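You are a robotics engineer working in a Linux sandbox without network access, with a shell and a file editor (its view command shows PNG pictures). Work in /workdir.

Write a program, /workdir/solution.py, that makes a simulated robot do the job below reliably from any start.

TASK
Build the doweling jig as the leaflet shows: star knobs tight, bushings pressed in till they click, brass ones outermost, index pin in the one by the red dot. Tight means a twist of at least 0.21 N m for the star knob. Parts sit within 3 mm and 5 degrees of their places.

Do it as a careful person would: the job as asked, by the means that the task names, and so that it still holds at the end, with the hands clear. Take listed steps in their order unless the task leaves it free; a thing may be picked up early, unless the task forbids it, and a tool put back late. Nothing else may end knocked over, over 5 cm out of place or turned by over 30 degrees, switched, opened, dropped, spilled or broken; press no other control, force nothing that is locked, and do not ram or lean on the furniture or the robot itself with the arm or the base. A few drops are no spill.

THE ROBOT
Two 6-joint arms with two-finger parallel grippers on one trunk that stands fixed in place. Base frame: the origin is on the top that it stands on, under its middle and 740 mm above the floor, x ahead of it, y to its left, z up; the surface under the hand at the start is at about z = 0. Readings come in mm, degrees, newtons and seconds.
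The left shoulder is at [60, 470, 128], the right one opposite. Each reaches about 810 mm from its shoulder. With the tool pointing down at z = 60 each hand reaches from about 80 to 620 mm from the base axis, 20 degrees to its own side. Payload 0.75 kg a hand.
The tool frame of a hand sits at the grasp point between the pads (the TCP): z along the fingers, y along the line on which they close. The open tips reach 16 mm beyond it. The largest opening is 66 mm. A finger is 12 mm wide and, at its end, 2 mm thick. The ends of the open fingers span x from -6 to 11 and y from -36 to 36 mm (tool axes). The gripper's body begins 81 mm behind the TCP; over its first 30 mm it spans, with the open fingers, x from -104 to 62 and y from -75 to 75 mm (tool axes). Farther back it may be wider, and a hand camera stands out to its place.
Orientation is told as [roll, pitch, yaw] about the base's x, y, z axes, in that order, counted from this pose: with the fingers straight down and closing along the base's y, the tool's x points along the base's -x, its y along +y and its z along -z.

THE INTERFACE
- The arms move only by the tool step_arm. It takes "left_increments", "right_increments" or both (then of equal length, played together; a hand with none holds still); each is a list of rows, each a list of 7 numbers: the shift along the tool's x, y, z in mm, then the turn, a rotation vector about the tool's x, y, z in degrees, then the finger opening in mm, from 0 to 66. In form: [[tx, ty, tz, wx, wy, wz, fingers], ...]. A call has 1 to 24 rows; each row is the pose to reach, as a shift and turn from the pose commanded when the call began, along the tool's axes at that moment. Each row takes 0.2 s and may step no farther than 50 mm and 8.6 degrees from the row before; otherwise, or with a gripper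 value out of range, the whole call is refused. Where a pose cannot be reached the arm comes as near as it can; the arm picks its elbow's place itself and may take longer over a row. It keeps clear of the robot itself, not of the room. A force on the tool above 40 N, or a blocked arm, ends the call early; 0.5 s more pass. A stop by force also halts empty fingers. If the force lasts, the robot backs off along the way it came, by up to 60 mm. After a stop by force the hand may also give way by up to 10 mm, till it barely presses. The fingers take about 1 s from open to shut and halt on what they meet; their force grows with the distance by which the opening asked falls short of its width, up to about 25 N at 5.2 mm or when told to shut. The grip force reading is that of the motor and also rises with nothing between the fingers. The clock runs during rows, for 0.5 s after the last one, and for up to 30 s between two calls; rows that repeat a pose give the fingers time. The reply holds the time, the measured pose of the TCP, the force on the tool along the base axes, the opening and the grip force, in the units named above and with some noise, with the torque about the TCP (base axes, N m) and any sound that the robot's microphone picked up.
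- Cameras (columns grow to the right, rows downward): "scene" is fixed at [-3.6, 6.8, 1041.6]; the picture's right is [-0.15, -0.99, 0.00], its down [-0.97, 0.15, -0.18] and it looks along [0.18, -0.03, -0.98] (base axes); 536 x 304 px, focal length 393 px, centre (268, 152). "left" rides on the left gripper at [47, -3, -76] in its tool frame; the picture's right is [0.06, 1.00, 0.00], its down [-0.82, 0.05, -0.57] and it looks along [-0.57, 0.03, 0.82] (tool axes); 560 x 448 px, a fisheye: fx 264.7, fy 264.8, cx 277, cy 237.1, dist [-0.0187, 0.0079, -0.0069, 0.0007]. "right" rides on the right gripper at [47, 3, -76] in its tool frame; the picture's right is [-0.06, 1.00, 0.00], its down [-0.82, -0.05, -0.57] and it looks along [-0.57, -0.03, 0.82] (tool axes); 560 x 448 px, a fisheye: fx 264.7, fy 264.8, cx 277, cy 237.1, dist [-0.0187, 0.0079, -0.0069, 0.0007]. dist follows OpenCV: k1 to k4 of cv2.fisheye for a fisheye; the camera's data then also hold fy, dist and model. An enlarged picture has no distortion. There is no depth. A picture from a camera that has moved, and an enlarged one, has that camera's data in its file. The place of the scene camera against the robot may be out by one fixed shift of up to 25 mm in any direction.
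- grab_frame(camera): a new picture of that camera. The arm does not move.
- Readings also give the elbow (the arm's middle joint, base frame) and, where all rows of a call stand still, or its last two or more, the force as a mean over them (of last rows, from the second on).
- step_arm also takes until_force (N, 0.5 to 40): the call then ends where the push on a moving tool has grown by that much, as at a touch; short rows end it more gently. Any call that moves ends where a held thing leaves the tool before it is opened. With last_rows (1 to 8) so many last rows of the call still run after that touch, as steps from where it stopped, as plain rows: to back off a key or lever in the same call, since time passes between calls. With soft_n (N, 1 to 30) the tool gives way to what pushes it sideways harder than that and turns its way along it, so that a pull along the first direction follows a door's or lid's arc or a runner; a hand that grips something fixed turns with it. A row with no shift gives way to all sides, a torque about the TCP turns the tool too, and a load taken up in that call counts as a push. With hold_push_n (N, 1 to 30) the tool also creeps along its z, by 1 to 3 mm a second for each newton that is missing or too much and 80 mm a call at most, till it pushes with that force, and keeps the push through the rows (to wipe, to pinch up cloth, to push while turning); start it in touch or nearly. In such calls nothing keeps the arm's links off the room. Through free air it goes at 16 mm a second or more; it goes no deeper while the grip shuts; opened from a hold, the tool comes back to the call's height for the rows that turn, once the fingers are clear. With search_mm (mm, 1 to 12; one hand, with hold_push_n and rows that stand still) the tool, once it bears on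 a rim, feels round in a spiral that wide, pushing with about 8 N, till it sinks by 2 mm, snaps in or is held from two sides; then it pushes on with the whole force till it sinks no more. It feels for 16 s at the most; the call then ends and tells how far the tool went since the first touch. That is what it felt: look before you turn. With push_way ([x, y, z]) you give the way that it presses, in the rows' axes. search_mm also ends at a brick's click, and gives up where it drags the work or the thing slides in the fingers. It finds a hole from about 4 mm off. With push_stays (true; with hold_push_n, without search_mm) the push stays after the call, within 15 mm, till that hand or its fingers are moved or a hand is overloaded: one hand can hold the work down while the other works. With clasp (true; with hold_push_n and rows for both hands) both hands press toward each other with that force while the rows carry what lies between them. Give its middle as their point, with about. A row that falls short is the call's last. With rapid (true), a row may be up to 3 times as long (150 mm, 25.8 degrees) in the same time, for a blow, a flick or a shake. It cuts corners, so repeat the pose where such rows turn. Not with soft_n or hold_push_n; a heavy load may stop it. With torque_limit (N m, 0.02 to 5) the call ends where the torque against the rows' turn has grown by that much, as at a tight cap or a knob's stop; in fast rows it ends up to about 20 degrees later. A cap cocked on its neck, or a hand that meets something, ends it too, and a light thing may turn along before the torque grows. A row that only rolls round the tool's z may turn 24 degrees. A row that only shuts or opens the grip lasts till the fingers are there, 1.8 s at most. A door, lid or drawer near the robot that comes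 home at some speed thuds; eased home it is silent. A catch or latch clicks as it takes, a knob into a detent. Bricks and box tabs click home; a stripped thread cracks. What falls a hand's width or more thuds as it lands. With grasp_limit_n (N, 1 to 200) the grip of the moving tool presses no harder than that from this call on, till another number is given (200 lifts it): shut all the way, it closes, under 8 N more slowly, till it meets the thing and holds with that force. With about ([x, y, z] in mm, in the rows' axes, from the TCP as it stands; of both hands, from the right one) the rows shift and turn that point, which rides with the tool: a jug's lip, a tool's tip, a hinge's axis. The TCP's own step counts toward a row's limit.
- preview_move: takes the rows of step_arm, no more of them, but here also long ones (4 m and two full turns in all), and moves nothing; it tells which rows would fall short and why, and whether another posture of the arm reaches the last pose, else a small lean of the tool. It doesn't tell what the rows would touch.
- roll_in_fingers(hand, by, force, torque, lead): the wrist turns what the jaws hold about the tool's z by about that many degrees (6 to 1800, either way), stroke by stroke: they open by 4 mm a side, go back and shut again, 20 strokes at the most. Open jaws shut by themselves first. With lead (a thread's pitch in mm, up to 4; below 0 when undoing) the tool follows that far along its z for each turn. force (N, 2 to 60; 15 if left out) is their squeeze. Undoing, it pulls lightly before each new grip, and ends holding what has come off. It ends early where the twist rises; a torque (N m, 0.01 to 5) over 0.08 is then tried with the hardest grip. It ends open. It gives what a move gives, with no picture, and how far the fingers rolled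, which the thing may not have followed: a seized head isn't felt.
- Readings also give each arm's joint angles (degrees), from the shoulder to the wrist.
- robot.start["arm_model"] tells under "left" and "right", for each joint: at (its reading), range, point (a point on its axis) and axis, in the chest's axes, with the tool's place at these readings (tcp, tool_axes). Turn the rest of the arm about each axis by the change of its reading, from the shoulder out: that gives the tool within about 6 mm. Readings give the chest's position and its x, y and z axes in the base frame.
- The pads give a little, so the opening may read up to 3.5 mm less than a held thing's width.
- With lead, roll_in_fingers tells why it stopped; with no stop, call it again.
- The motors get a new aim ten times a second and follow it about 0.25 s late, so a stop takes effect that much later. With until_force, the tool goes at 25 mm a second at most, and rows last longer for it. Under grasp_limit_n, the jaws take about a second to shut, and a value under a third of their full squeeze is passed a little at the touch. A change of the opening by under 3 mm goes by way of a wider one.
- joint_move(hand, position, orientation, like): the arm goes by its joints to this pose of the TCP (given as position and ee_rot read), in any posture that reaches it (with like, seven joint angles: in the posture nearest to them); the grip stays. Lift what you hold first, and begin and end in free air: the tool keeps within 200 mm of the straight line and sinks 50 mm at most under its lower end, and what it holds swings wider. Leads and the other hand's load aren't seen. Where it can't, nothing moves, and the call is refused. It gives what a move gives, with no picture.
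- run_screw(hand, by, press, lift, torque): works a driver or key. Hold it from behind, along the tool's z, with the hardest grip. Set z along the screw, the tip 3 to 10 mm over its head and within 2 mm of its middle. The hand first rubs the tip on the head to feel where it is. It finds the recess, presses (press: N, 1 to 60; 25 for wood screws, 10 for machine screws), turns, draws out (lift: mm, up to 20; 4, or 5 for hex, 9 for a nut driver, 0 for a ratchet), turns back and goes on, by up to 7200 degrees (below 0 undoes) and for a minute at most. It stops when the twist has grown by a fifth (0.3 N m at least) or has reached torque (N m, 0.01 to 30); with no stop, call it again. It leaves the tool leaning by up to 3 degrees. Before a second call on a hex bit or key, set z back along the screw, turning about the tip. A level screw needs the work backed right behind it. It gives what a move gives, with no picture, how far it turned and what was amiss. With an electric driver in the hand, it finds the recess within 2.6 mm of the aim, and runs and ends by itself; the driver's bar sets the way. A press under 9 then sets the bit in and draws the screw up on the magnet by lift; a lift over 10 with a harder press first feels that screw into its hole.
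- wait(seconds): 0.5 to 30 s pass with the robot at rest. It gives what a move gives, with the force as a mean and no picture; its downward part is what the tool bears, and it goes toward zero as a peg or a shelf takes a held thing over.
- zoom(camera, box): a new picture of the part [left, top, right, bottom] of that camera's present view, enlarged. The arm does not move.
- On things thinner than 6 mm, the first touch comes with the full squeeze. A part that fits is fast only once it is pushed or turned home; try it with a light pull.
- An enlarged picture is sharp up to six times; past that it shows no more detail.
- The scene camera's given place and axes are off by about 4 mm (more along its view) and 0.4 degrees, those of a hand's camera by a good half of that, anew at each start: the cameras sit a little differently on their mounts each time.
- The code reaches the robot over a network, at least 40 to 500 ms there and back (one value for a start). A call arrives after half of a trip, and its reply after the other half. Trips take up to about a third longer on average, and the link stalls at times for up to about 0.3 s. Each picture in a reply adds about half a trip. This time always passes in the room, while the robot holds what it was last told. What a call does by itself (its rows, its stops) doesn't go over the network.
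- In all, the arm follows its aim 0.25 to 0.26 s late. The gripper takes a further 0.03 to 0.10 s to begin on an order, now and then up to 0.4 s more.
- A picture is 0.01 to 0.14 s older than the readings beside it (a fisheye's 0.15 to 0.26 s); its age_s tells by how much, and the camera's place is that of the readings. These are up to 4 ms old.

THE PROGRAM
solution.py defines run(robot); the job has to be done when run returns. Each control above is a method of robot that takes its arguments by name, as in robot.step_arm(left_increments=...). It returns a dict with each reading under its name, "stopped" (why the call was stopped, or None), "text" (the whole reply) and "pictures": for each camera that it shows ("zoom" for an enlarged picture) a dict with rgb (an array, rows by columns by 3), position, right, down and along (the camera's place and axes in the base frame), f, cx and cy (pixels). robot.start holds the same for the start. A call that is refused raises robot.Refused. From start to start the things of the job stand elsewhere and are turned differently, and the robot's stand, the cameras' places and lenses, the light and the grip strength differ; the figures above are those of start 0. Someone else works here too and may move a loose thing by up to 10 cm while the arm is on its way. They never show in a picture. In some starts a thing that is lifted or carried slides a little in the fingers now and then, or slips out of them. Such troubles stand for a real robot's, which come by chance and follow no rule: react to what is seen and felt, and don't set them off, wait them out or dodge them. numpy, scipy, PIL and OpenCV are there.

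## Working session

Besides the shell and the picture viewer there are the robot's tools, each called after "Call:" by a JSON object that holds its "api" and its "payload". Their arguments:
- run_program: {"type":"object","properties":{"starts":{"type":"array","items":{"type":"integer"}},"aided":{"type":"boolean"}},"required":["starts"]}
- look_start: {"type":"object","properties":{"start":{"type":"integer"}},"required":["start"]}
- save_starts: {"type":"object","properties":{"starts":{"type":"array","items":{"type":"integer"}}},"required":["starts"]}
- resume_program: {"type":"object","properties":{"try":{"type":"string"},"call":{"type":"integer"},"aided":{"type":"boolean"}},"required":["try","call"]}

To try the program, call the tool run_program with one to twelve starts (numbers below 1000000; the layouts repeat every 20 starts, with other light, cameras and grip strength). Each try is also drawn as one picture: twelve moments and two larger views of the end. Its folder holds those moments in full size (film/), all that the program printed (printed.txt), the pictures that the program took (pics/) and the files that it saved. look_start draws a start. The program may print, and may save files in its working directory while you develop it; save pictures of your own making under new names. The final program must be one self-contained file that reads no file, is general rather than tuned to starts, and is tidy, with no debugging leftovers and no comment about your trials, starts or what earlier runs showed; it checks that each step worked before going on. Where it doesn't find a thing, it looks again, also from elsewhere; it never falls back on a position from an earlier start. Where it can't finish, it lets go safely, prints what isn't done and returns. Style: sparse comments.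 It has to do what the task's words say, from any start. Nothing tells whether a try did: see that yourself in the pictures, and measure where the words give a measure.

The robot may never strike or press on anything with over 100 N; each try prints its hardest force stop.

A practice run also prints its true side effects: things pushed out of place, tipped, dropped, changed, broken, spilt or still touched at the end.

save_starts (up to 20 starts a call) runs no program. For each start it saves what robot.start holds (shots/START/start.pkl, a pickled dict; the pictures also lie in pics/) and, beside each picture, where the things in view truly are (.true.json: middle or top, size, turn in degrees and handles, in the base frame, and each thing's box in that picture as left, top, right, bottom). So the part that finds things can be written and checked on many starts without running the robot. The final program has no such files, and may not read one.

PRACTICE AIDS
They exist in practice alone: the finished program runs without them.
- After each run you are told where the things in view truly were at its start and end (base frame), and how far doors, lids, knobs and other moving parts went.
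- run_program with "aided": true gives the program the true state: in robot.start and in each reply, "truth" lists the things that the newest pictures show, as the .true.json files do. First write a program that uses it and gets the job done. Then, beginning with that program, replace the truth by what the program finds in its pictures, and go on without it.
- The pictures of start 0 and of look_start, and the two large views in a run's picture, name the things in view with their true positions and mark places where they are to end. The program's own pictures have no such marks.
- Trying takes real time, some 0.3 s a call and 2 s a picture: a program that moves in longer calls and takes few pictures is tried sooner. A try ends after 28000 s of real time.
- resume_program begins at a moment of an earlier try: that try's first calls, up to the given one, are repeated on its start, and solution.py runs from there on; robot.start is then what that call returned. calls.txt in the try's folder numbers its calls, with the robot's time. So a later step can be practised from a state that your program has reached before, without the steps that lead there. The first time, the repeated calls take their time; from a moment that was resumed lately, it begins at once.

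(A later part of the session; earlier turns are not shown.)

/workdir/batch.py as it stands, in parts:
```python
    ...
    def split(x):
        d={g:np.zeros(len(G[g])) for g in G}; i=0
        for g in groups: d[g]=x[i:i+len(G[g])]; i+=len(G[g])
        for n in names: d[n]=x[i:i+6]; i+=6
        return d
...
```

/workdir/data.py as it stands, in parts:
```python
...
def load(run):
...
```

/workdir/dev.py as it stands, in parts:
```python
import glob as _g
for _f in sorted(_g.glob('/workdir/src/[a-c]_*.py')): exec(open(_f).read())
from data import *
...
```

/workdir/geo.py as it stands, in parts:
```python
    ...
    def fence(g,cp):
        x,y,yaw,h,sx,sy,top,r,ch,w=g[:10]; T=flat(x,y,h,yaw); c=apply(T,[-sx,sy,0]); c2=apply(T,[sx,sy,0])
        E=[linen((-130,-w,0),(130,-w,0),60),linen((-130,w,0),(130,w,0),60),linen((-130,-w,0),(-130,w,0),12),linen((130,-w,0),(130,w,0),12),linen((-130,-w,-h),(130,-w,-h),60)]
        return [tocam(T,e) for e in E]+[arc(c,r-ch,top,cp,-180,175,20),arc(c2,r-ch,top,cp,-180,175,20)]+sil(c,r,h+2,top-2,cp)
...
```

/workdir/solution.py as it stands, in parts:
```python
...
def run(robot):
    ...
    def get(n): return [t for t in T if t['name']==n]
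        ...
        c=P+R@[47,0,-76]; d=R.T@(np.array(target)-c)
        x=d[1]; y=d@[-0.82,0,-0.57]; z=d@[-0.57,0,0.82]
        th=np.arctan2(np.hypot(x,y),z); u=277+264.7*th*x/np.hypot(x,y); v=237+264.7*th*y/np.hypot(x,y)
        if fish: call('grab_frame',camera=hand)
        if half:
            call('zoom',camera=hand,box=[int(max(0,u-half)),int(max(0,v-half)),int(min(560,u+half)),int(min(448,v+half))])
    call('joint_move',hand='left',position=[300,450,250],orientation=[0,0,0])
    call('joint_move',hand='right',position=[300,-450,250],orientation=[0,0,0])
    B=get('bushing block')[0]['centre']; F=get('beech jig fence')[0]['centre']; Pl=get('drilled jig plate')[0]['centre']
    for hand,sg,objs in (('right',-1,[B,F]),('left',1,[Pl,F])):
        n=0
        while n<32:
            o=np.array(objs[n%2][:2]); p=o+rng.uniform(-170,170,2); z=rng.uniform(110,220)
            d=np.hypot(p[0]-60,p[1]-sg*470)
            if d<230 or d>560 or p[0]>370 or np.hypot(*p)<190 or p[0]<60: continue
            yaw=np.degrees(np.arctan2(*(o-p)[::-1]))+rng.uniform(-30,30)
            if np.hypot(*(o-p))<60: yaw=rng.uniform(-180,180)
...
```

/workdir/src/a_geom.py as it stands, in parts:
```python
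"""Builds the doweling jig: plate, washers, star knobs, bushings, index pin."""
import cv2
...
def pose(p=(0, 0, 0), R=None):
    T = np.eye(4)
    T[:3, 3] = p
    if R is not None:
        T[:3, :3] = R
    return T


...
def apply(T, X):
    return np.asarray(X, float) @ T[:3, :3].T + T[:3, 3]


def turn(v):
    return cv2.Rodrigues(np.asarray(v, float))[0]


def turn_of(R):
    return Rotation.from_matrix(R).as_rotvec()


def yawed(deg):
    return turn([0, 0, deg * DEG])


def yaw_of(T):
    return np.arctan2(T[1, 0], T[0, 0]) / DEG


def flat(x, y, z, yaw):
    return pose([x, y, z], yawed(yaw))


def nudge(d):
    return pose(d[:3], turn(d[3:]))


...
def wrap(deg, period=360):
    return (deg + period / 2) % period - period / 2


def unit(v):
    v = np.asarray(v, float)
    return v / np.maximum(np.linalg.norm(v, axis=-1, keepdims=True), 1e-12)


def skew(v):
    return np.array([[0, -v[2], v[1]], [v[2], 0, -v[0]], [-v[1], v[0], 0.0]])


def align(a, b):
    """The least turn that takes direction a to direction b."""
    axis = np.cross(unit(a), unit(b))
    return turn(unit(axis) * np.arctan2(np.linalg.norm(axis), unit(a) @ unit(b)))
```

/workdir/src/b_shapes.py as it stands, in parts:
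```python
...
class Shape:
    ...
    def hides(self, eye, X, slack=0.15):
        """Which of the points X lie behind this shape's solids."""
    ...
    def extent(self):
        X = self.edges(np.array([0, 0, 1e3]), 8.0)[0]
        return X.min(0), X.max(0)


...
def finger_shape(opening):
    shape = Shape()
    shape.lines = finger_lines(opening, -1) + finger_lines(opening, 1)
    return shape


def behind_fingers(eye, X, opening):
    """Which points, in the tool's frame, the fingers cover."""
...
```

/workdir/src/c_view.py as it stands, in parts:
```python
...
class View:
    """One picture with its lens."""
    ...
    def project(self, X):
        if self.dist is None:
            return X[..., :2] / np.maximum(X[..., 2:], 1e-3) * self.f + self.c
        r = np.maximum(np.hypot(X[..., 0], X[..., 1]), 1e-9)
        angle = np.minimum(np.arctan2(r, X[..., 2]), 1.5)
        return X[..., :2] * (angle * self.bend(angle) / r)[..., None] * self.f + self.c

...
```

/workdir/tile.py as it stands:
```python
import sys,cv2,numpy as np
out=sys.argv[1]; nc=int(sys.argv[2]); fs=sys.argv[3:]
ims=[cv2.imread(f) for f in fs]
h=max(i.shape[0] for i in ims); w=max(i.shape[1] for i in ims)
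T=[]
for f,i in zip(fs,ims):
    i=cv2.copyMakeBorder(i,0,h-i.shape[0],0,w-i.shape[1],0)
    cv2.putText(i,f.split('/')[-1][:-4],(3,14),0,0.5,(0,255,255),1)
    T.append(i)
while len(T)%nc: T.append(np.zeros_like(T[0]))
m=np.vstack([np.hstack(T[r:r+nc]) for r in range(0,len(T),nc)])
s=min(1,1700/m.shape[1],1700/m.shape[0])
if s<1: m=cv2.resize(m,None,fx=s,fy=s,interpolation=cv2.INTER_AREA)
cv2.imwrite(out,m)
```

```bash
cd /workdir; cat > src/d_belief.py <<'E'


# ---------------------------------------------------------------- what is known

SLOTS = 26


def doubt(mm, deg):
    return np.diag(np.r_[np.broadcast_to(mm, 3), np.broadcast_to(deg, 3) * DEG] ** 2)


def adjoint(T):
    A = np.zeros((6, 6))
    A[:3, :3] = A[3:, 3:] = T[:3, :3]
    A[:3, 3:] = skew(T[:3, 3]) @ T[:3, :3]
    return A


class Frame:
    """A pose, with how it depends on the unknowns."""

    def __init__(self, T, J=None):
        self.T, self.J = T, np.zeros((6, 6 * SLOTS)) if J is None else J

    def __matmul__(self, other):
        other = other if isinstance(other, Frame) else Frame(other)
        return Frame(self.T @ other.T, adjoint(inv(other.T)) @ self.J + other.J)

    def inverse(self):
        return Frame(inv(self.T), -adjoint(self.T) @ self.J)


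class Belief:
    """One Kalman filter over the arms' errors and the parts' poses."""

    def __init__(self):
        self.value, self.rows = {}, {}
        self.P = np.zeros((6 * SLOTS, 6 * SLOTS))

    def pick(self, key):
        return np.eye(6, 6 * SLOTS, self.rows[key].start)

    def frame(self, key):
        return Frame(self.value[key], self.pick(key))

    def set(self, key, frame, noise):
        frame = frame if isinstance(frame, Frame) else Frame(frame)
        rows = self.rows.setdefault(key, slice(6 * len(self.rows), 6 * len(self.rows) + 6))
        cross = frame.J @ self.P
        self.P[rows], self.P[:, rows] = cross, cross.T
        self.P[rows, rows] = cross @ frame.J.T + noise
        self.value[key] = frame.T

    def loosen(self, key, noise):
        self.P[self.rows[key], self.rows[key]] += noise

    def fade(self, key, kept, noise):
        value = nudge(kept * gap(np.eye(4), self.value[key]))
        self.set(key, Frame(value, kept * self.pick(key)), (1 - kept * kept) * noise)

    def cov(self, frame):
        return frame.J @ self.P @ frame.J.T

    def observe(self, predict, T, H, b, noise):
        """Takes in a measured pose T with information H and gradient b."""
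        before, dx = dict(self.value), np.zeros(len(self.P))
        for _ in range(3):
            frame = predict()
            gain = self.P @ frame.J.T @ np.linalg.inv(np.eye(6) + H @ (self.cov(frame) + noise))
            dx = gain @ (b + H @ (gap(frame.T, T) + frame.J @ dx))
            for key, value in before.items():
                d = dx[self.rows[key]]
                self.value[key] = value + d if value.ndim == 1 else value @ nudge(d)
        self.P -= gain @ H @ frame.J @ self.P
        self.P = (self.P + self.P.T) / 2


class Part:
    """A thing whose pose is kept against what carries it: the table, a hand or another part."""

    def __init__(self, belief, name, shape):
        self.belief, self.name, self.shape = belief, name, shape
        self.parent, self.known = None, False

    def frame(self):
        own = self.belief.frame(self.name)
        return self.parent.frame() @ own if self.parent else own

    @property
    def T(self):
        return self.frame().T

    @property
    def local(self):
        return self.belief.value[self.name]

    def put(self, parent, T, noise):
        self.parent, self.known = parent, True
        self.belief.set(self.name, T, noise)

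    def hand_to(self, parent, noise):
        self.put(parent, parent.frame().inverse() @ self.frame() if parent else self.frame(), noise)

    def loosen(self, mm, deg):
        self.belief.loosen(self.name, doubt(mm, deg))

    def rests(self, z):
        """Takes in that the part stands upright with its top at this height."""
        T = self.T
        level = pose([*T[:2, 3], z], align(T[:3, 2], UP) @ T[:3, :3])
        H = np.diag([0, 0, 1 / 0.2 ** 2, 1 / (0.1 * DEG) ** 2, 1 / (0.1 * DEG) ** 2, 0])
        self.belief.observe(self.frame, level, H, np.zeros(6), 0)
E
cat > src/e_arm.py <<'E'


# ---------------------------------------------------------------- arms

JOINTS = [0, 1, 3, 4, 5, 6]
UPPER_ARM, FOREARM, HAND = 305.9, 300.0, 199.8
JOINT_STIFFNESS = np.array([8.0, 8.0, 8.0, 3.0, 3.0, 3.0]) / DEG
OPEN = 66.0


class Trouble(Exception):
    """A step that did not go as it should."""


def facing(p, heading):
    return pose(p, yawed(heading) @ TOOL_DOWN)


def raised(T, mm):
    return pose([0, 0, mm]) @ T


def lean_and_heading(T):
    lean = align(-UP, T[:3, 2])
    return turn_of(lean), yaw_of(lean.T @ T[:3, :3] @ TOOL_DOWN)


class Arm:
    """One arm: where its tool truly is, and moves that allow for the joints' friction."""

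    def __init__(self, cell, side):
        self.cell, self.belief, self.side = cell, cell.belief, side
        start = cell.robot.start
        model = start["arm_model"][side]
        chest = pose(start["chest position"], np.array(start["chest axes"]).T)
        self.zero = np.array(model["at"])[JOINTS] * DEG
        self.range = np.array(model["range"])[JOINTS] * DEG
        self.points = apply(chest, np.array(model["point"])[JOINTS])
        self.axes = unit(np.array(model["axis"])[JOINTS] @ chest[:3, :3].T)
        U, _, Vt = np.linalg.svd(np.array(model["tool_axes"]).T)
        self.tip = chest @ pose(model["tcp"], U @ Vt)
        self.shoulder = self.points[1]
        self.fisheye = View(start["pictures"][side])
        self.mount = inv(self.stated(start)) @ self.fisheye.stated
        self.belief.set((side, "base"), pose(self.shoulder), doubt([8, 6, 3], [0.4, 0.4, 0.01]))
        self.belief.set((side, "joints"), np.zeros(6), np.diag(np.array([1, 0.5, 0.5, 2.7, 2.7, 2.7]) * DEG) ** 2)
        self.belief.set((side, "mount"), self.mount, doubt([2, 2, 3], 0.3))
        self.belief.set((side, "flex"), np.eye(4), doubt(0.4, 0.08))
        self.q, self.asked, self.held = self.zero, OPEN, None
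        self.read(start)
        self.lag = np.mean(self.dead_band(self.q), 0)

    def chain(self, q):
        """The tool's pose for these joint angles, and its Jacobian in the tool's axes."""
        T, points, axes = np.eye(4), [], []
        for p, a, angle in zip(self.points, self.axes, q - self.zero):
            points.append(apply(T, p))
            axes.append(T[:3, :3] @ a)
            R = turn(a * angle)
            T = T @ pose(p - R @ p, R)
        T, axes = T @ self.tip, np.array(axes)
        return T, np.hstack([np.cross(axes, T[:3, 3] - points) @ T[:3, :3], axes @ T[:3, :3]]).T

    def solve(self, T, q):
        for _ in range(25):
            now, J = self.chain(q)
            step = np.linalg.solve(J, gap(now, T))
            q = q + step * min(1, 0.3 / max(abs(step).max(), 1e-9))
            if abs(step).max() < 1e-4:
                return q
        raise Trouble(f"the {self.side} arm cannot reach {T[:3, 3].round()}")

    def stated(self, reply):
        R = Rotation.from_euler("xyz", reply[self.side + "_ee_rot"], degrees=True).as_matrix()
        return pose(reply[self.side + "_position"], R @ TOOL_DOWN)

    def read(self, reply):
        self.opening = reply[self.side + "_gripper_width"]
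        self.force = np.array(reply[self.side + "_contact_force"])
        self.arrive(self.stated(reply), np.array(reply[self.side + "_joint angles"])[JOINTS] * DEG)

    def arrive(self, stated, near):
        way = gap(self.chain(self.q)[0], stated)
        kept = np.exp(-np.linalg.norm(way[:3]) / 250 - np.linalg.norm(way[3:]) / (80 * DEG))
        self.belief.fade((self.side, "flex"), kept, doubt(0.4, 0.08))
        self.belief.set((self.side, "noise"), np.eye(4), doubt(0.12, 0.05))
        self.q = self.solve(stated, near)

    def frame(self):
        belief, side = self.belief, self.side
        T, J = self.chain(self.q + belief.value[side, "joints"])
        links = Frame(pose(-self.shoulder) @ T, J @ belief.pick((side, "joints")))
        return belief.frame((side, "base")) @ links @ belief.frame((side, "flex")) @ belief.frame((side, "noise"))

    @property
    def T(self):
        return self.frame().T

    def camera(self):
        return self.frame() @ self.belief.frame((self.side, "mount"))

    def joints_for(self, T, near):
        value, side = self.belief.value, self.side
        links = pose(self.shoulder) @ inv(value[side, "base"]) @ T @ inv(value[side, "flex"])
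        return self.solve(links, near + value[side, "joints"]) - value[side, "joints"]

    def dead_band(self, q):
        """How far each joint's command leads it when it turns down or up."""
        reach = np.linalg.norm((self.chain(q)[0][:3, 3] - self.shoulder)[:2])
        lifting = np.clip(0.9 + (reach - 240) / 330, 0.8, 2.0)
        return (np.array([-0.18, -lifting, -0.85, -0.15, -0.22, -0.2]) * DEG,
                np.array([0.18, -0.2, 0.0, 0.15, 0.22, 0.2]) * DEG)

    def bearing(self, p):
        return np.arctan2(p[1] - self.shoulder[1], p[0] - self.shoulder[0]) / DEG

    def roll(self, T):
        return wrap(lean_and_heading(T)[1] - self.bearing(T[:3, 3]))

    def line(self, A, B, step=15.0):
        """Poses from A to B that turn the way the wrist can."""
        a, b = (np.r_[T[:3, 3], lean_and_heading(T)[0] / DEG, self.bearing(T[:3, 3]) + self.roll(T)] for T in (A, B))
        n = int(max(np.linalg.norm((b - a)[:3]), 3 * np.linalg.norm((b - a)[3:])) / step) + 2
        return [pose(x[:3], turn(x[3:6] * DEG) @ yawed(x[6]) @ TOOL_DOWN) for x in np.linspace(a, b, n)]

    def play(self, path, opening=None, push=0.0, touching=False, rest=1, **options):
        """One call through these true poses; `push` (N) bears down without bending the wrist away."""
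        self.asked = self.asked if opening is None else float(np.clip(opening, 0, OPEN))
        q0, lag, joints = self.q, self.lag, [self.q]
        for T in path:
            joints.append(self.joints_for(T, joints[-1]))
        joints, origin, rows = np.array(joints), inv(self.chain(q0 + lag)[0]), []
        for k, q in enumerate(joints[1:]):
            low, high = self.dead_band(q)
            ahead = joints[min(k + 3, len(path))] - joints[k]
            lag = np.where(ahead > 0.03 * DEG, high, np.where(ahead < -0.03 * DEG, low, np.clip(lag, low, high)))
            T, J = self.chain(q)
            command = q + lag + J[:3].T @ (T[:3, :3].T @ -UP) * push / 1000 / JOINT_STIFFNESS
            step = gap(np.eye(4), origin @ self.chain(command)[0])
            rows.append([*map(float, step[:3]), *map(float, step[3:] / DEG), self.asked])
        reply = self.cell.call("step_arm", **{self.side + "_increments": rows + rows[-1:] * rest}, **options)
        low, high = self.dead_band(self.q)
        if reply["stopped"]:
            self.lag = (low + high) / 2
        elif touching or push:
            self.lag = command - self.q
        else:
            moved, wanted = self.q - q0, joints[-1] - q0
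            self.lag = np.clip(command - self.q, low, high)
            stuck = (abs(wanted) > 0.03 * DEG) & (moved * np.sign(wanted) < 0.3 * abs(wanted))
            self.lag -= stuck * np.sign(wanted) * 0.07 * DEG
        return reply

    def follow(self, path, pace=36.0, **options):
        """Along a path at `pace` mm a row at the most, easing in and out."""
        steps = np.array([gap(A, B) for A, B in zip(path, path[1:])])
        rows = np.maximum(np.linalg.norm(steps[:, :3], axis=1) / pace, np.linalg.norm(steps[:, 3:], axis=1) / (7 * DEG))
        marks = np.r_[0, np.cumsum(rows + 1e-9)]
        calls = int(marks[-1] / 19.5) + 1
        for begin in np.arange(calls) * marks[-1] / calls:
            n = int(np.ceil(marks[-1] / calls + min(2, 2 * marks[-1])))
            speed = np.minimum(1, np.minimum(np.arange(1, n + 1), np.arange(n, 0, -1)) / 3)
            at = np.interp(begin + np.cumsum(speed) / speed.sum() * marks[-1] / calls, marks, np.arange(len(path)))
            index = np.minimum(at.astype(int), len(steps) - 1)
            reply = self.play([path[i] @ nudge(steps[i] * (x - i)) for i, x in zip(index, at)], **options)
            if reply["stopped"]:
                break
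        return reply

    def go(self, T, pace=36.0, **options):
        return self.follow(self.line(self.T, T), pace, **options)

    def settle(self, T, across=0.5, height=1.2, deg=0.5, tries=5):
        for _ in range(tries):
            miss = gap(self.T, T)
            if np.hypot(*miss[:2]) < across and abs(miss[2]) < height and np.linalg.norm(miss[3:]) < deg * DEG:
                return True
            self.go(T, 12.0)
        return False

    def fingers(self, opening):
        self.asked = float(np.clip(opening, 0, OPEN))
        return self.cell.call("step_arm", **{self.side + "_increments": [[0.0] * 6 + [self.asked]] * 2})
E
cat > src/f_cell.py <<'E'


# ---------------------------------------------------------------- the cell

class Cell:
    """The robot, its cameras and the parts."""

    def __init__(self, robot):
        self.robot, self.belief, self.parts = robot, Belief(), []
        self.left, self.right = self.arms = [Arm(self, side) for side in ("left", "right")]

    def add(self, name, shape):
        self.parts.append(Part(self.belief, name, shape))
        return self.parts[-1]

    def call(self, name, **arguments):
        reply = getattr(self.robot, name)(**arguments)
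        if "left_position" in reply:
            for arm in self.arms:
                arm.read(reply)
        return reply

    def picture(self, arm, around=None):
        """A picture from a hand: the whole view, or one enlarged to hold these points."""
        if around is None:
            view = View(self.call("grab_frame", camera=arm.side)["pictures"][arm.side])
        else:
            lens = arm.fisheye
            uv = lens.project(apply(inv(arm.camera().T), around))
            half = np.clip(np.ptp(uv, axis=0).max() / 2 + 12, 56, 200)
            middle = np.clip((uv.min(0) + uv.max(0)) / 2, half, np.array([lens.w, lens.h]) - half)
            box = [int(x) for x in (*(middle - half), *(middle + half))]
            view = View(self.call("zoom", camera=arm.side, box=box)["pictures"]["zoom"])
        arm.arrive(view.stated @ inv(arm.mount), arm.q)
        view.arm, view.opening = arm, arm.opening + (1.5 if arm.held else 0)
        return view

    def screen(self, view, part):
        """A test for points, in the camera's frame, that the fingers or other parts cover."""
        camera, mount = view.arm.camera().T, self.belief.value[view.arm.side, "mount"]
        others = [(other.shape, inv(other.T) @ camera) for other in self.parts if other.known and other is not part]

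        def hidden(X):
            covered = behind_fingers(mount[:3, 3], apply(mount, X), view.opening)
            for shape, T in others:
                covered |= shape.hides(T[:3, 3], apply(T, X), -0.3)
            return covered
        return hidden

    def match(self, view, part, least=0.5):
        """Refines a part's pose from a picture; False where the picture doesn't bear it out."""
        def predict():
            return view.arm.camera().inverse() @ part.frame()
        guess = predict()
        fit = best_fit(view, part.shape, guess.T, self.belief.cov(guess) + doubt(0.25, 0.05), self.screen(view, part))
        good = fit is not None and fit.quality >= least and fit.surprise < 30
        if good:
            self.belief.observe(predict, fit.T, fit.H, fit.b, doubt(0.1, 0.03))
        return good

    def find_fingers(self, view):
        """Learns from the fingertips how the camera sits on its hand."""
        def predict():
            return self.belief.frame((view.arm.side, "mount")).inverse()
        guess = predict()
        fit = best_fit(view, finger_shape(view.opening), guess.T, self.belief.cov(guess) + doubt(0.2, 0.05),
                       lambda X: np.zeros(len(X), bool))
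        good = fit is not None and fit.quality > 0.5
        if good:
            self.belief.observe(predict, fit.T, fit.H, fit.b, doubt(0.25, 0.3))
        return good
E
cat > build.py <<'E'
import glob,sys
parts=[open(f).read() for f in sorted(glob.glob('/workdir/src/[a-z]_*.py'))]
for f in sys.argv[1:]: parts.append('\n\n'+open(f).read())
open('/workdir/solution.py','w').write(''.join(parts))
compile(''.join(parts),'solution.py','exec')
E
cat > devtail.py <<'E'
# ---- development harness
import pickle, os, time, sys, traceback
np.set_printoptions(suppress=True, linewidth=200, precision=2)
LOG = []
class Tap:
    def __init__(s, robot):
        s.r = robot; s.start = robot.start; s.Refused = robot.Refused; s.n = 0; s.last = robot.start; s.npic = 0
    def __getattr__(s, name):
        if name.startswith('__'): raise AttributeError(name)
        def f(**k):
            s.n += 1
            r = getattr(s.r, name)(**k)
            e = {a: b for a, b in r.items() if a != 'pictures'}
            e['cams'] = {c: {a: b for a, b in p.items() if a != 'rgb'} for c, p in r.get('pictures', {}).items()}
            LOG.append((name, k, e))
            if 'left_position' in r: s.last = r
            tail = r['text'].split('chest axes')[-1].split('\n', 1)[1:] if 'left_position' in r else []
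            if r.get('stopped'): print('  #%d %s STOP: %s' % (s.n, name, r['stopped']))
            if tail and tail[0].strip() and VERBOSE: print('  #%d %s: %s' % (s.n, name, tail[0].strip()[:400]))
            return r
        return f
VERBOSE = True
TAP = None
_bf = best_fit; FITS = []
def best_fit(view, shape, T, cov, hidden, spread=None):
    fit = _bf(view, shape, T, cov, hidden, spread)
    view.__dict__.setdefault('fits', []).append(fit)
    return fit
_match = Cell.match
def _m(self, view, part, *a, **k):
    before = view.arm.camera().inverse().T @ part.T
    ok = _match(self, view, part, *a, **k); f = view.fits[-1]
    d = view.arm.camera().T[:3, :3] @ ((view.arm.camera().inverse().T @ part.T)[:3, 3] - before[:3, 3])
    if VERBOSE: print('  #%d match %s %s' % (TAP.n, part.name, 'ok ' if ok else 'BAD'), 'none' if f is None else 'q%.2f n%d s%.0f' % (f.quality, f.count, f.surprise), d)
    draw_fits(view)
    return ok
Cell.match = _m
def draw_fits(v):
    im = v.rgb[:, :, ::-1].copy()
    for f in v.fits:
        if f is None or not f.count: continue
        for u, m in zip(v.project(apply(f.T, f.X)), f.met):
            cv2.circle(im, tuple(int(x) for x in np.round(u * 16)), 14, (0, 255, 0) if m > .5 else (0, 0, 255), -1, cv2.LINE_AA, 4)
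    v.__dict__.setdefault('n', TAP.n)
    cv2.imwrite('fit%04d.jpg' % v.n, im)
class Pick(pickle.Pickler):
    def persistent_id(s, o):
        if isinstance(o, Tap): return 'robot'
        if isinstance(o, type) and globals().get(o.__name__) is o and o.__module__ == Cell.__module__: return 'class ' + o.__name__
        if isinstance(o, Shape):
            for k, v in globals().items():
                if v is o: return 'class ' + k
class Unpick(pickle.Unpickler):
    def persistent_load(s, p): return TAP if p == 'robot' else globals()[p[6:]]
    def find_class(s, m, n): return globals()[n] if n in globals() and isinstance(globals()[n], type) else super().find_class(m, n)
def _reduce(o): return _new, (type(o),), o.__dict__
_new = object.__new__
def checkpoint(obj, tag):
    import copyreg
    with open('ck_%s.pkl' % tag, 'wb') as f:
        p = Pick(f); p.dispatch_table = {c: (lambda o: (copyreg._reconstructor, (type(o), object, None), o.__dict__)) for c in globals().values() if isinstance(c, type) and c.__module__ == Cell.__module__}
        p.dump((TAP.n, obj))
    print('CHECKPOINT', tag, 'call', TAP.n, 't', TAP.last.get('t'))
def restore(path):
    n, obj = Unpick(open(path, 'rb')).load(); TAP.n = n
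    return obj
def truths(name, reply=None):
    return [t for t in (reply or TAP.start).get('truth', []) if t['name'] == name]
def dev_run(robot, body):
    global TAP
    TAP = Tap(robot); t0 = time.time()
    LOG.append(('start', {}, {a: b for a, b in robot.start.items() if a != 'pictures'}))
    LOG[0][2]['cams0'] = {c: {a: b for a, b in p.items() if a != 'rgb'} for c, p in robot.start.get('pictures', {}).items()}
    try:
        body(TAP)
    except Exception:
        traceback.print_exc(file=sys.stdout)
    finally:
        pickle.dump(LOG, open('log.pkl', 'wb'))
        print('calls', TAP.n, 'sim %.0f s' % TAP.last.get('t', 0), 'real %.0f s' % (time.time() - t0), 'cpu %.0f s' % time.process_time())
E
cat > exp1.py <<'E'
def show(arm, tag):
    v = arm.belief.value; s = arm.side
    print(tag, 'off', v[s, 'joints'] / DEG, 'base', gap(pose(arm.shoulder), v[s, 'base'])[:3], 'mount', gap(arm.mount, v[s, 'mount'])[:3])
def settle(arm, T, **k):
    n = TAP.n; ok = arm.settle(T, **k); g = gap(arm.T, T)
    print('  settle', ok, TAP.n - n, g[:3], g[3:] / DEG)
def corners(part):
    lo, hi = part.shape.extent()
    return apply(part.T, [[x, y, z] for x in (lo[0], hi[0]) for y in (lo[1], hi[1]) for z in (lo[2], hi[2])])
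def setup(robot):
    c = Cell(robot)
    t = truths('beech jig fence')[0]; c.fence = c.add('fence', FENCE); c.fence.put(None, flat(*t['centre'][:2], FENCE_H, t['yaw']), doubt([1, 1, .2], [.1, .1, .7]))
    t = truths('drilled jig plate')[0]; c.plate = c.add('plate', PLATE); c.plate.put(None, flat(*t['centre'][:2], t['centre'][2] + 6, t['yaw']), doubt([1, 1, 1], [3, 2, .7]))
    t = truths('bushing block')[0]; c.block = c.add('block', BLOCK); c.block.put(None, flat(*t['centre'][:2], 36, t['yaw']), doubt([1, 1, .2], [.1, .1, .7]))
    c.washers, c.knobs, c.steel, c.brass = [], [], [], []
    for L, name, sh, z in ((c.washers, 'thick washer', WASHER, 26), (c.knobs, 'star knob', KNOB, 24), (c.steel, 'steel drill bushing', BUSHING, 45), (c.brass, 'brass drill bushing', BUSHING, 45)):
        for i, t in enumerate(truths(name)):
            L.append(c.add(name + str(i), sh)); L[-1].put(None, flat(*t['centre'][:2], z, t['yaw'] + 30), doubt([1, 1, .3], [.5, .5, 1]))
    t = truths('index pin')[0]; c.pin = c.add('pin', PIN); c.pin.put(None, flat(*t['centre'][:2], t['foot_top_z'][1], 0), doubt([1, 1, .3], [.5, .5, 1]))
    return c
def grip_of(depth, x=3.5): return pose([x, 0, TIP_Z - depth], TOOL_DOWN)
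def body(robot):
    c = setup(robot); L, R = c.left, c.right
    for arm in c.arms:
        v = c.picture(arm); print('fingers', c.find_fingers(v), v.fits[-1].quality); draw_fits(v)
    for arm, parts, spots in ((L, (c.fence, c.plate), ((250, 100, 150, -60), (330, 300, 140, 0), (300, 280, 120, 90), (300, 120, 120, -150), (230, 60, 120, -90))), (R, (c.block, c.fence), ((290, -260, 150, 0), (300, -280, 120, 100), (330, -230, 120, -100), (250, -60, 130, 90)))):
        for x, y, z, h in spots:
            arm.go(facing([x, y, z], h), rest=2); g = gap(arm.T, facing([x, y, z], h)); print('go', g[:3], g[3:] / DEG)
            v = c.picture(arm)
            for p in parts: c.match(v, p)
            show(arm, arm.side)
        arm.go(facing([300, arm.shoulder[1] * .85, 170], 0))
    checkpoint(c, 'calibrated')
    # fence
    goal = lambda: c.fence.T @ inv(grip_of(20))
    L.go(raised(goal(), 60), opening=56, rest=2); c.match(c.picture(L), c.fence)
    L.go(raised(goal(), 25), rest=2); c.match(c.picture(L), c.fence)
    settle(L, raised(goal(), 12)); settle(L, goal())
    c.match(c.picture(L), c.fence)
    L.fingers(0); print('width', L.opening)
    c.fence.hand_to(L, doubt([.5, 1, .3], [.5, .5, .5])); L.held = c.fence
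    c.match(c.picture(L), c.fence)
    L.go(raised(L.T, 30), 12, rest=2); c.fence.loosen([.3, .3, .5], [.5, 2, .3])
    c.match(c.picture(L), c.fence); print(gap(grip_of(20), c.fence.local), L.force)
    site = flat(250, 0, FENCE_H, 0)
    L.go(raised(site @ inv(c.fence.local), 25), rest=2); c.fence.loosen([.3, .3, .5], [.5, 2, .3])
    c.match(c.picture(L), c.fence); print(gap(grip_of(20), c.fence.local), L.force)
    settle(L, raised(site @ inv(c.fence.local), 5))
    L.go(raised(site @ inv(c.fence.local), -3), 4, touching=True); print('down', c.fence.T[:3, 3], L.force)
    L.fingers(56); c.fence.hand_to(None, doubt([1, 1, 2], [1, 1, 1])); L.held = None; c.fence.rests(FENCE_H)
    L.go(raised(L.T, 60), rest=2); c.match(c.picture(L), c.fence); print(c.fence.T[:3, 3], yaw_of(c.fence.T))
    checkpoint(c, 'fence')
    # plate
    goal = lambda: c.plate.T @ inv(grip_of(10))
    L.go(raised(L.T, 30), opening=66)
    L.go(raised(goal(), 100), rest=2); c.match(c.picture(L), c.plate)
    L.go(raised(goal(), 25), rest=2); c.match(c.picture(L), c.plate)
    settle(L, raised(goal(), 13)); settle(L, goal())
    c.match(c.picture(L), c.plate)
    L.fingers(0); print('width', L.opening)
    c.plate.hand_to(L, doubt([.5, 1, .3], [.5, .5, .5])); L.held = c.plate
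    c.match(c.picture(L), c.plate)
    L.go(raised(L.T, 75), 12, rest=2); c.plate.loosen([.3, .3, .5], [.5, 2, .3])
    c.match(c.picture(L), c.plate); print(gap(grip_of(10), c.plate.local), L.force)
    seat = lambda: c.fence.T @ pose([0, -STUD_Y, PLATE_H]) @ inv(c.plate.local)
    for h in (55, 30):
        L.go(raised(seat(), h), rest=2); c.plate.loosen([.2, .2, .2], [.3, .5, .1])
        v = c.picture(L); c.match(v, c.plate); c.match(v, c.fence); print(gap(grip_of(10), c.plate.local), L.force)
    settle(L, raised(seat(), 26))
    v = c.picture(L); c.match(v, c.plate); c.match(v, c.fence)
    settle(L, raised(seat(), 25))
    checkpoint(c, 'plate_over')
    for h in (22, 19, 15, 8, 2, -3):
        L.go(raised(seat(), h), 4, touching=True); g = gap(seat(), L.T); print(h, g[:3], g[3:] / DEG, L.force)
        if h in (19, 8, -3):
            c.plate.loosen([.2, .2, .2], [.3, 1, .1]); c.fence.loosen([.3, .3, 0], [0, 0, .2]); v = c.picture(L); c.match(v, c.plate); c.match(v, c.fence)
    L.fingers(66); L.held = None; c.plate.put(c.fence, pose([0, -STUD_Y, PLATE_H]), doubt([.3, .3, .2], .1))
    L.go(raised(L.T, 70), rest=2); v = c.picture(L); c.match(v, c.plate); c.match(v, c.fence)
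    checkpoint(c, 'plate')
    print(os.path.exists('/workdir/src'), os.getcwd())
def run(robot): dev_run(robot, body)
E
python build.py devtail.py exp1.py
```

```text
(no output)
```

Call:
{"api": "run_program", "payload": {"starts": [12], "aided": true}}

```text
start 12: the program ran to its end; ended at 156 s after 98 calls; force stops 0; side effects: none; picture: runs/007_start12/film.png
truly, at the start (base frame, mm): beech jig fence middle [246.0, 57.0, 26.0], turned -87.0 degrees; drilled jig plate middle [357.0, 307.0, 16.0], turned -86.0 degrees; index pin middle [407.0, -295.0, 24.0], turned 108.0 degrees; thick washer middle [240.0, 305.0, 24.0], turned -90.0 degrees; thick washer middle [240.0, 255.0, 24.0], turned -90.0 degrees; brass drill bushing middle [323.0, -181.0, 35.0], turned -81.0 degrees; steel drill bushing middle [272.0, -189.0, 35.0], turned -81.0 degrees; steel drill bushing middle [294.0, -337.0, 35.0], turned -81.0 degrees; steel drill bushing middle [331.0, -231.0, 35.0], turned -81.0 degrees; steel drill bushing middle [287.0, -288.0, 35.0], turned -81.0 degrees; brass drill bushing middle [279.0, -238.0, 35.0], turned -81.0 degrees; star knob middle [202.0, -248.0, 12.0], turned 129.0 degrees; star knob middle [127.0, -293.0, 12.0], turned 125.0 degrees; bushing block middle [309.0, -259.0, 18.0], turned -81.0 degrees; leaflet middle [578.0, 45.0, 133.0], turned -101.0 degrees
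truly, at the end (base frame, mm): beech jig fence middle [250.0, -2.0, 26.0], turned 0.0 degrees; drilled jig plate middle [250.0, -13.0, 36.0], turned 0.0 degrees; index pin middle [407.0, -295.0, 24.0], turned 108.0 degrees; thick washer middle [240.0, 305.0, 24.0], turned -90.0 degrees; thick washer middle [240.0, 255.0, 24.0], turned -90.0 degrees; brass drill bushing middle [323.0, -181.0, 35.0], turned -81.0 degrees; steel drill bushing middle [272.0, -189.0, 35.0], turned -81.0 degrees; steel drill bushing middle [294.0, -337.0, 35.0], turned -81.0 degrees; steel drill bushing middle [331.0, -231.0, 35.0], turned -81.0 degrees; steel drill bushing middle [287.0, -288.0, 35.0], turned -81.0 degrees; brass drill bushing middle [279.0, -238.0, 35.0], turned -81.0 degrees; star knob middle [202.0, -248.0, 12.0], turned 129.0 degrees; star knob middle [127.0, -293.0, 12.0], turned 125.0 degrees; bushing block middle [309.0, -259.0, 18.0], turned -81.0 degrees; leaflet middle [578.0, 45.0, 133.0], turned -101.0 degrees

  settle False 5 [-0.21  0.43  0.4 ] [-0.03 -0.21 -0.14]
  #39 match fence ok  q0.95 n239 s0 [-0.12  0.01  0.11]
width 35.5
  #41 match fence ok  q0.94 n221 s1 [0.35 0.41 0.02]
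  #43 match fence ok  q0.93 n221 s0 [-0.01  0.02  0.13]
[-0.96 -0.19 -0.57 -0.    0.    0.  ] [  0.6  -1.8 -10.2]
  #45 match fence ok  q0.89 n221 s1 [-0.3   0.08 -0.18]
[-1.25 -0.11 -0.75 -0.01  0.    0.  ] [-7.  15.1 -3. ]
  settle False 5 [1.09 1.46 0.79] [-0.35  0.07  0.25]
down [250.65  -0.44  29.46] [ 1.1 -0.8  3.2]
  #54 match fence ok  q0.94 n160 s1 [-0.77  0.16 -0.43]
[249.9   -0.29  28.95] -0.1569154501231994
CHECKPOINT fence call 54 t 99.1
  #57 match plate ok  q0.99 n184 s1 [-0.17  0.12 -0.06]
  #59 match plate ok  q1.00 n224 s2 [0.44 0.28 0.17]
  settle False 5 [0.09 0.09 0.04] [-0.08 -0.    0.  ]
  settle True 2 [0.48 0.15 0.45] [-0.08  0.28 -0.08]
  #67 match plate ok  q1.00 n276 s1 [-0.05 -0.28 -0.25]
width 57.4
  #69 match plate ok  q1.00 n267 s5 [-0.63  1.21  0.09]
  #71 match plate ok  q0.98 n268 s0 [0.01 0.1  0.02]
[-1.5  -0.23 -0.14 -0.    0.   -0.  ] [ 1.  -0.6 -9.9]
  #73 match plate ok  q0.97 n268 s0 [ 0.03 -0.01  0.01]
  #73 match fence BAD none [0. 0. 0.]
[-1.46 -0.24 -0.13  0.    0.01 -0.  ] [-6.4 17.7 -5.7]
  #75 match plate ok  q0.99 n268 s0 [-0.    0.01 -0.  ]
  #75 match fence BAD none [0. 0. 0.]
[-1.47 -0.23 -0.13  0.    0.01 -0.  ] [ 0.1 -1.3  2.1]
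  settle False 5 [-0.41 -0.91  3.15] [-0.13  0.02  0.35]
  #81 match plate ok  q0.99 n268 s0 [-0. -0. -0.]
  #81 match fence BAD none [0. 0. 0.]
  settle False 5 [ 0.25 -0.11  0.72] [ 0.16 -0.06 -0.15]
CHECKPOINT plate_over call 86 t 140.7
22 [ -0.67  -0.3  -23.44] [ 0.13 -0.03 -0.16] [ 1.8 -6.3  2.2]
19 [ -0.13  -0.42 -19.66] [ 0.34 -0.13  0.03] [ 2.7 -6.7  1.5]
  #89 match plate ok  q0.99 n268 s0 [ 0.01 -0.01  0.  ]
  #89 match fence BAD none [0. 0. 0.]
15 [ -0.13  -0.84 -17.97] [ 0.52 -0.22  0.13] [ 1.8 -4.2  2.2]
8 [ -0.77  -0.45 -12.17] [ 0.61 -0.21 -0.09] [ 0.9 -3.2  3.1]
  #92 match plate ok  q0.99 n268 s0 [ 0.02 -0.   -0.01]
  #92 match fence BAD none [0. 0. 0.]
2 [-0.13 -1.37 -6.57] [ 0.72 -0.4   0.1 ] [ 1.  -1.6  1.9]
-3 [-0.41 -1.48 -2.29] [ 0.91 -0.11  0.1 ] [ 0.8 -2.4  3.3]
  #95 match plate ok  q0.95 n258 s0 [ 0.01 -0.01  0.01]
  #95 match fence ok  q0.93 n27 s1 [-0.16 -0.7  -0.03]
  #98 match plate ok  q0.99 n188 s8 [ 0.9  -1.17  0.82]
  #98 match fence ok  q0.82 n28 s1 [-0.25 -0.07 -0.12]
CHECKPOINT plate call 98 t 155.8
True /workdir/runs/007_start12
calls 98 sim 156 s real 179 s cpu 4 s
```

```bash
cd /workdir; head -75 runs/007_start12/printed.txt; cd runs/007_start12; python ../../tile.py ../../view/a.png 3 fit0001.jpg fit0039.jpg fit0045.jpg fit0069.jpg fit0073.jpg fit0081.jpg fit0089.jpg fit0095.jpg fit0098.jpg
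```

```text
fingers True 0.9814815
fingers True 1.0
go [-0.32  0.39 -2.5 ] [ 0.1 -0.3 -0. ]
  #4 match fence ok  q0.92 n233 s1 [ 1.3   5.32 -3.06]
  #4 match plate ok  q0.96 n89 s1 [ 1.99 -0.39 -0.01]
left off [-0.28 -0.09 -0.08  1.45 -0.36  1.27] base [ 1.22 -0.21  0.47] mount [-0.4  -0.14  2.08]
go [ 1.86 -0.38 -0.29] [-0.03  0.06 -0.2 ]
  #6 match fence ok  q0.93 n41 s4 [ 1.19 -3.17  0.68]
  #6 match plate ok  q0.99 n242 s4 [-0.75  0.65  1.53]
left off [-0.36 -0.05 -0.22  0.96 -0.64  1.08] base [-1.85  0.78  1.35] mount [-0.28 -0.11  2.1 ]
go [ 0.54 -1.1   0.47] [-0.21 -0.29  0.09]
  #8 match fence ok  q0.83 n24 s3 [-1.04 -0.42  1.72]
  #8 match plate ok  q0.97 n257 s1 [0.27 0.2  0.2 ]
left off [-0.27 -0.11 -0.28  0.71 -0.48  1.27] base [-1.76  0.45  0.42] mount [-0.05 -0.06  2.11]
go [ 1.05  0.24 -0.5 ] [-0.   -0.12 -0.36]
  #11 match fence ok  q0.96 n115 s2 [-0.06 -0.3   0.15]
  #11 match plate ok  q0.96 n53 s5 [ 0.7  -0.46  0.44]
left off [-0.31 -0.02 -0.12  0.82 -0.8   1.19] base [-2.15  1.25  0.42] mount [-0.33 -0.02  2.11]
go [-1.03 -0.23 -0.43] [ 0.09 -0.16 -0.02]
  #13 match fence ok  q0.92 n148 s1 [ 0.02  0.3  -0.47]
  #13 match plate BAD none [0. 0. 0.]
left off [-0.3  -0.03 -0.15  0.73 -0.79  1.23] base [-2.43  1.14  0.41] mount [-0.35  0.01  2.12]
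go [-0.3   0.19 -1.6 ] [-0.3 -0.2  0.2]
  #16 match block ok  q0.96 n142 s9 [-6.28 20.17  0.37]
  #16 match fence BAD none [0. 0. 0.]
right off [-0.6   0.24 -0.09 -1.33  4.35  0.26] base [16.83  3.48  1.04] mount [ 0.5   0.36 -0.98]
go [ 0.14  0.29 -0.19] [-0.15  0.26 -0.01]
  #18 match block ok  q0.99 n122 s13 [ 2.05 -2.19  0.12]
  #18 match fence ok  q0.71 n147 s3 [-3.51 -0.19  1.11]
right off [-0.56  0.24  0.02 -2.22  4.32  1.1 ] base [13.23  7.87  1.62] mount [ 0.78  0.66 -0.73]
go [-0.73  0.59 -0.37] [ 0.05  0.09 -0.17]
  #21 match block ok  q1.00 n119 s9 [ 1.76 -0.44 -0.18]
  #21 match fence BAD none [0. 0. 0.]
right off [ 0.49  0.27  0.06 -2.32  4.19  2.27] base [15.43  3.96  1.95] mount [ 0.33  0.65 -0.72]
go [ 0.54 -2.27 -1.01] [0.16 0.14 0.13]
  #24 match block ok  q1.00 n29 s4 [ 1.32 -0.63 -0.34]
  #24 match fence ok  q0.90 n173 s1 [ 0.26 -0.48  0.12]
right off [ 0.79  0.22 -0.06 -2.8   4.15  2.77] base [14.53  3.69  1.59] mount [ 0.44  0.64 -0.71]
CHECKPOINT calibrated call 25 t 60.7
  #27 match fence ok  q0.92 n167 s0 [ 0.27 -0.15 -0.18]
  #29 match fence ok  q0.95 n202 s0 [ 0.18 -0.18  0.05]
  settle True 4 [ 0.08 -0.1  -0.18] [-0.04 -0.01 -0.16]
  settle False 5 [-0.21  0.43  0.4 ] [-0.03 -0.21 -0.14]
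  #39 match fence ok  q0.95 n239 s0 [-0.12  0.01  0.11]
width 35.5
  #41 match fence ok  q0.94 n221 s1 [0.35 0.41 0.02]
  #43 match fence ok  q0.93 n221 s0 [-0.01  0.02  0.13]
[-0.96 -0.19 -0.57 -0.    0.    0.  ] [  0.6  -1.8 -10.2]
  #45 match fence ok  q0.89 n221 s1 [-0.3   0.08 -0.18]
[-1.25 -0.11 -0.75 -0.01  0.    0.  ] [-7.  15.1 -3. ]
  settle False 5 [1.09 1.46 0.79] [-0.35  0.07  0.25]
down [250.65  -0.44  29.46] [ 1.1 -0.8  3.2]
  #54 match fence ok  q0.94 n160 s1 [-0.77  0.16 -0.43]
[249.9   -0.29  28.95] -0.1569154501231994
CHECKPOINT fence call 54 t 99.1
  #57 match plate ok  q0.99 n184 s1 [-0.17  0.12 -0.06]
  #59 match plate ok  q1.00 n224 s2 [0.44 0.28 0.17]
  settle False 5 [0.09 0.09 0.04] [-0.08 -0.    0.  ]
  settle True 2 [0.48 0.15 0.45] [-0.08  0.28 -0.08]
  #67 match plate ok  q1.00 n276 s1 [-0.05 -0.28 -0.25]
width 57.4
  #69 match plate ok  q1.00 n267 s5 [-0.63  1.21  0.09]
  #71 match plate ok  q0.98 n268 s0 [0.01 0.1  0.02]
[-1.5  -0.23 -0.14 -0.    0.   -0.  ] [ 1.  -0.6 -9.9]
  #73 match plate ok  q0.97 n268 s0 [ 0.03 -0.01  0.01]
  #73 match fence BAD none [0. 0. 0.]
[-1.46 -0.24 -0.13  0.    0.01 -0.  ] [-6.4 17.7 -5.7]
  #75 match plate ok  q0.99 n268 s0 [-0.    0.01 -0.  ]
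  #75 match fence BAD none [0. 0. 0.]
[-1.47 -0.23 -0.13  0.    0.01 -0.  ] [ 0.1 -1.3  2.1]
  settle False 5 [-0.41 -0.91  3.15] [-0.13  0.02  0.35]
  #81 match plate ok  q0.99 n268 s0 [-0. -0. -0.]
  #81 match fence BAD none [0. 0. 0.]
  settle False 5 [ 0.25 -0.11  0.72] [ 0.16 -0.06 -0.15]
CHECKPOINT plate_over call 86 t 140.7
```

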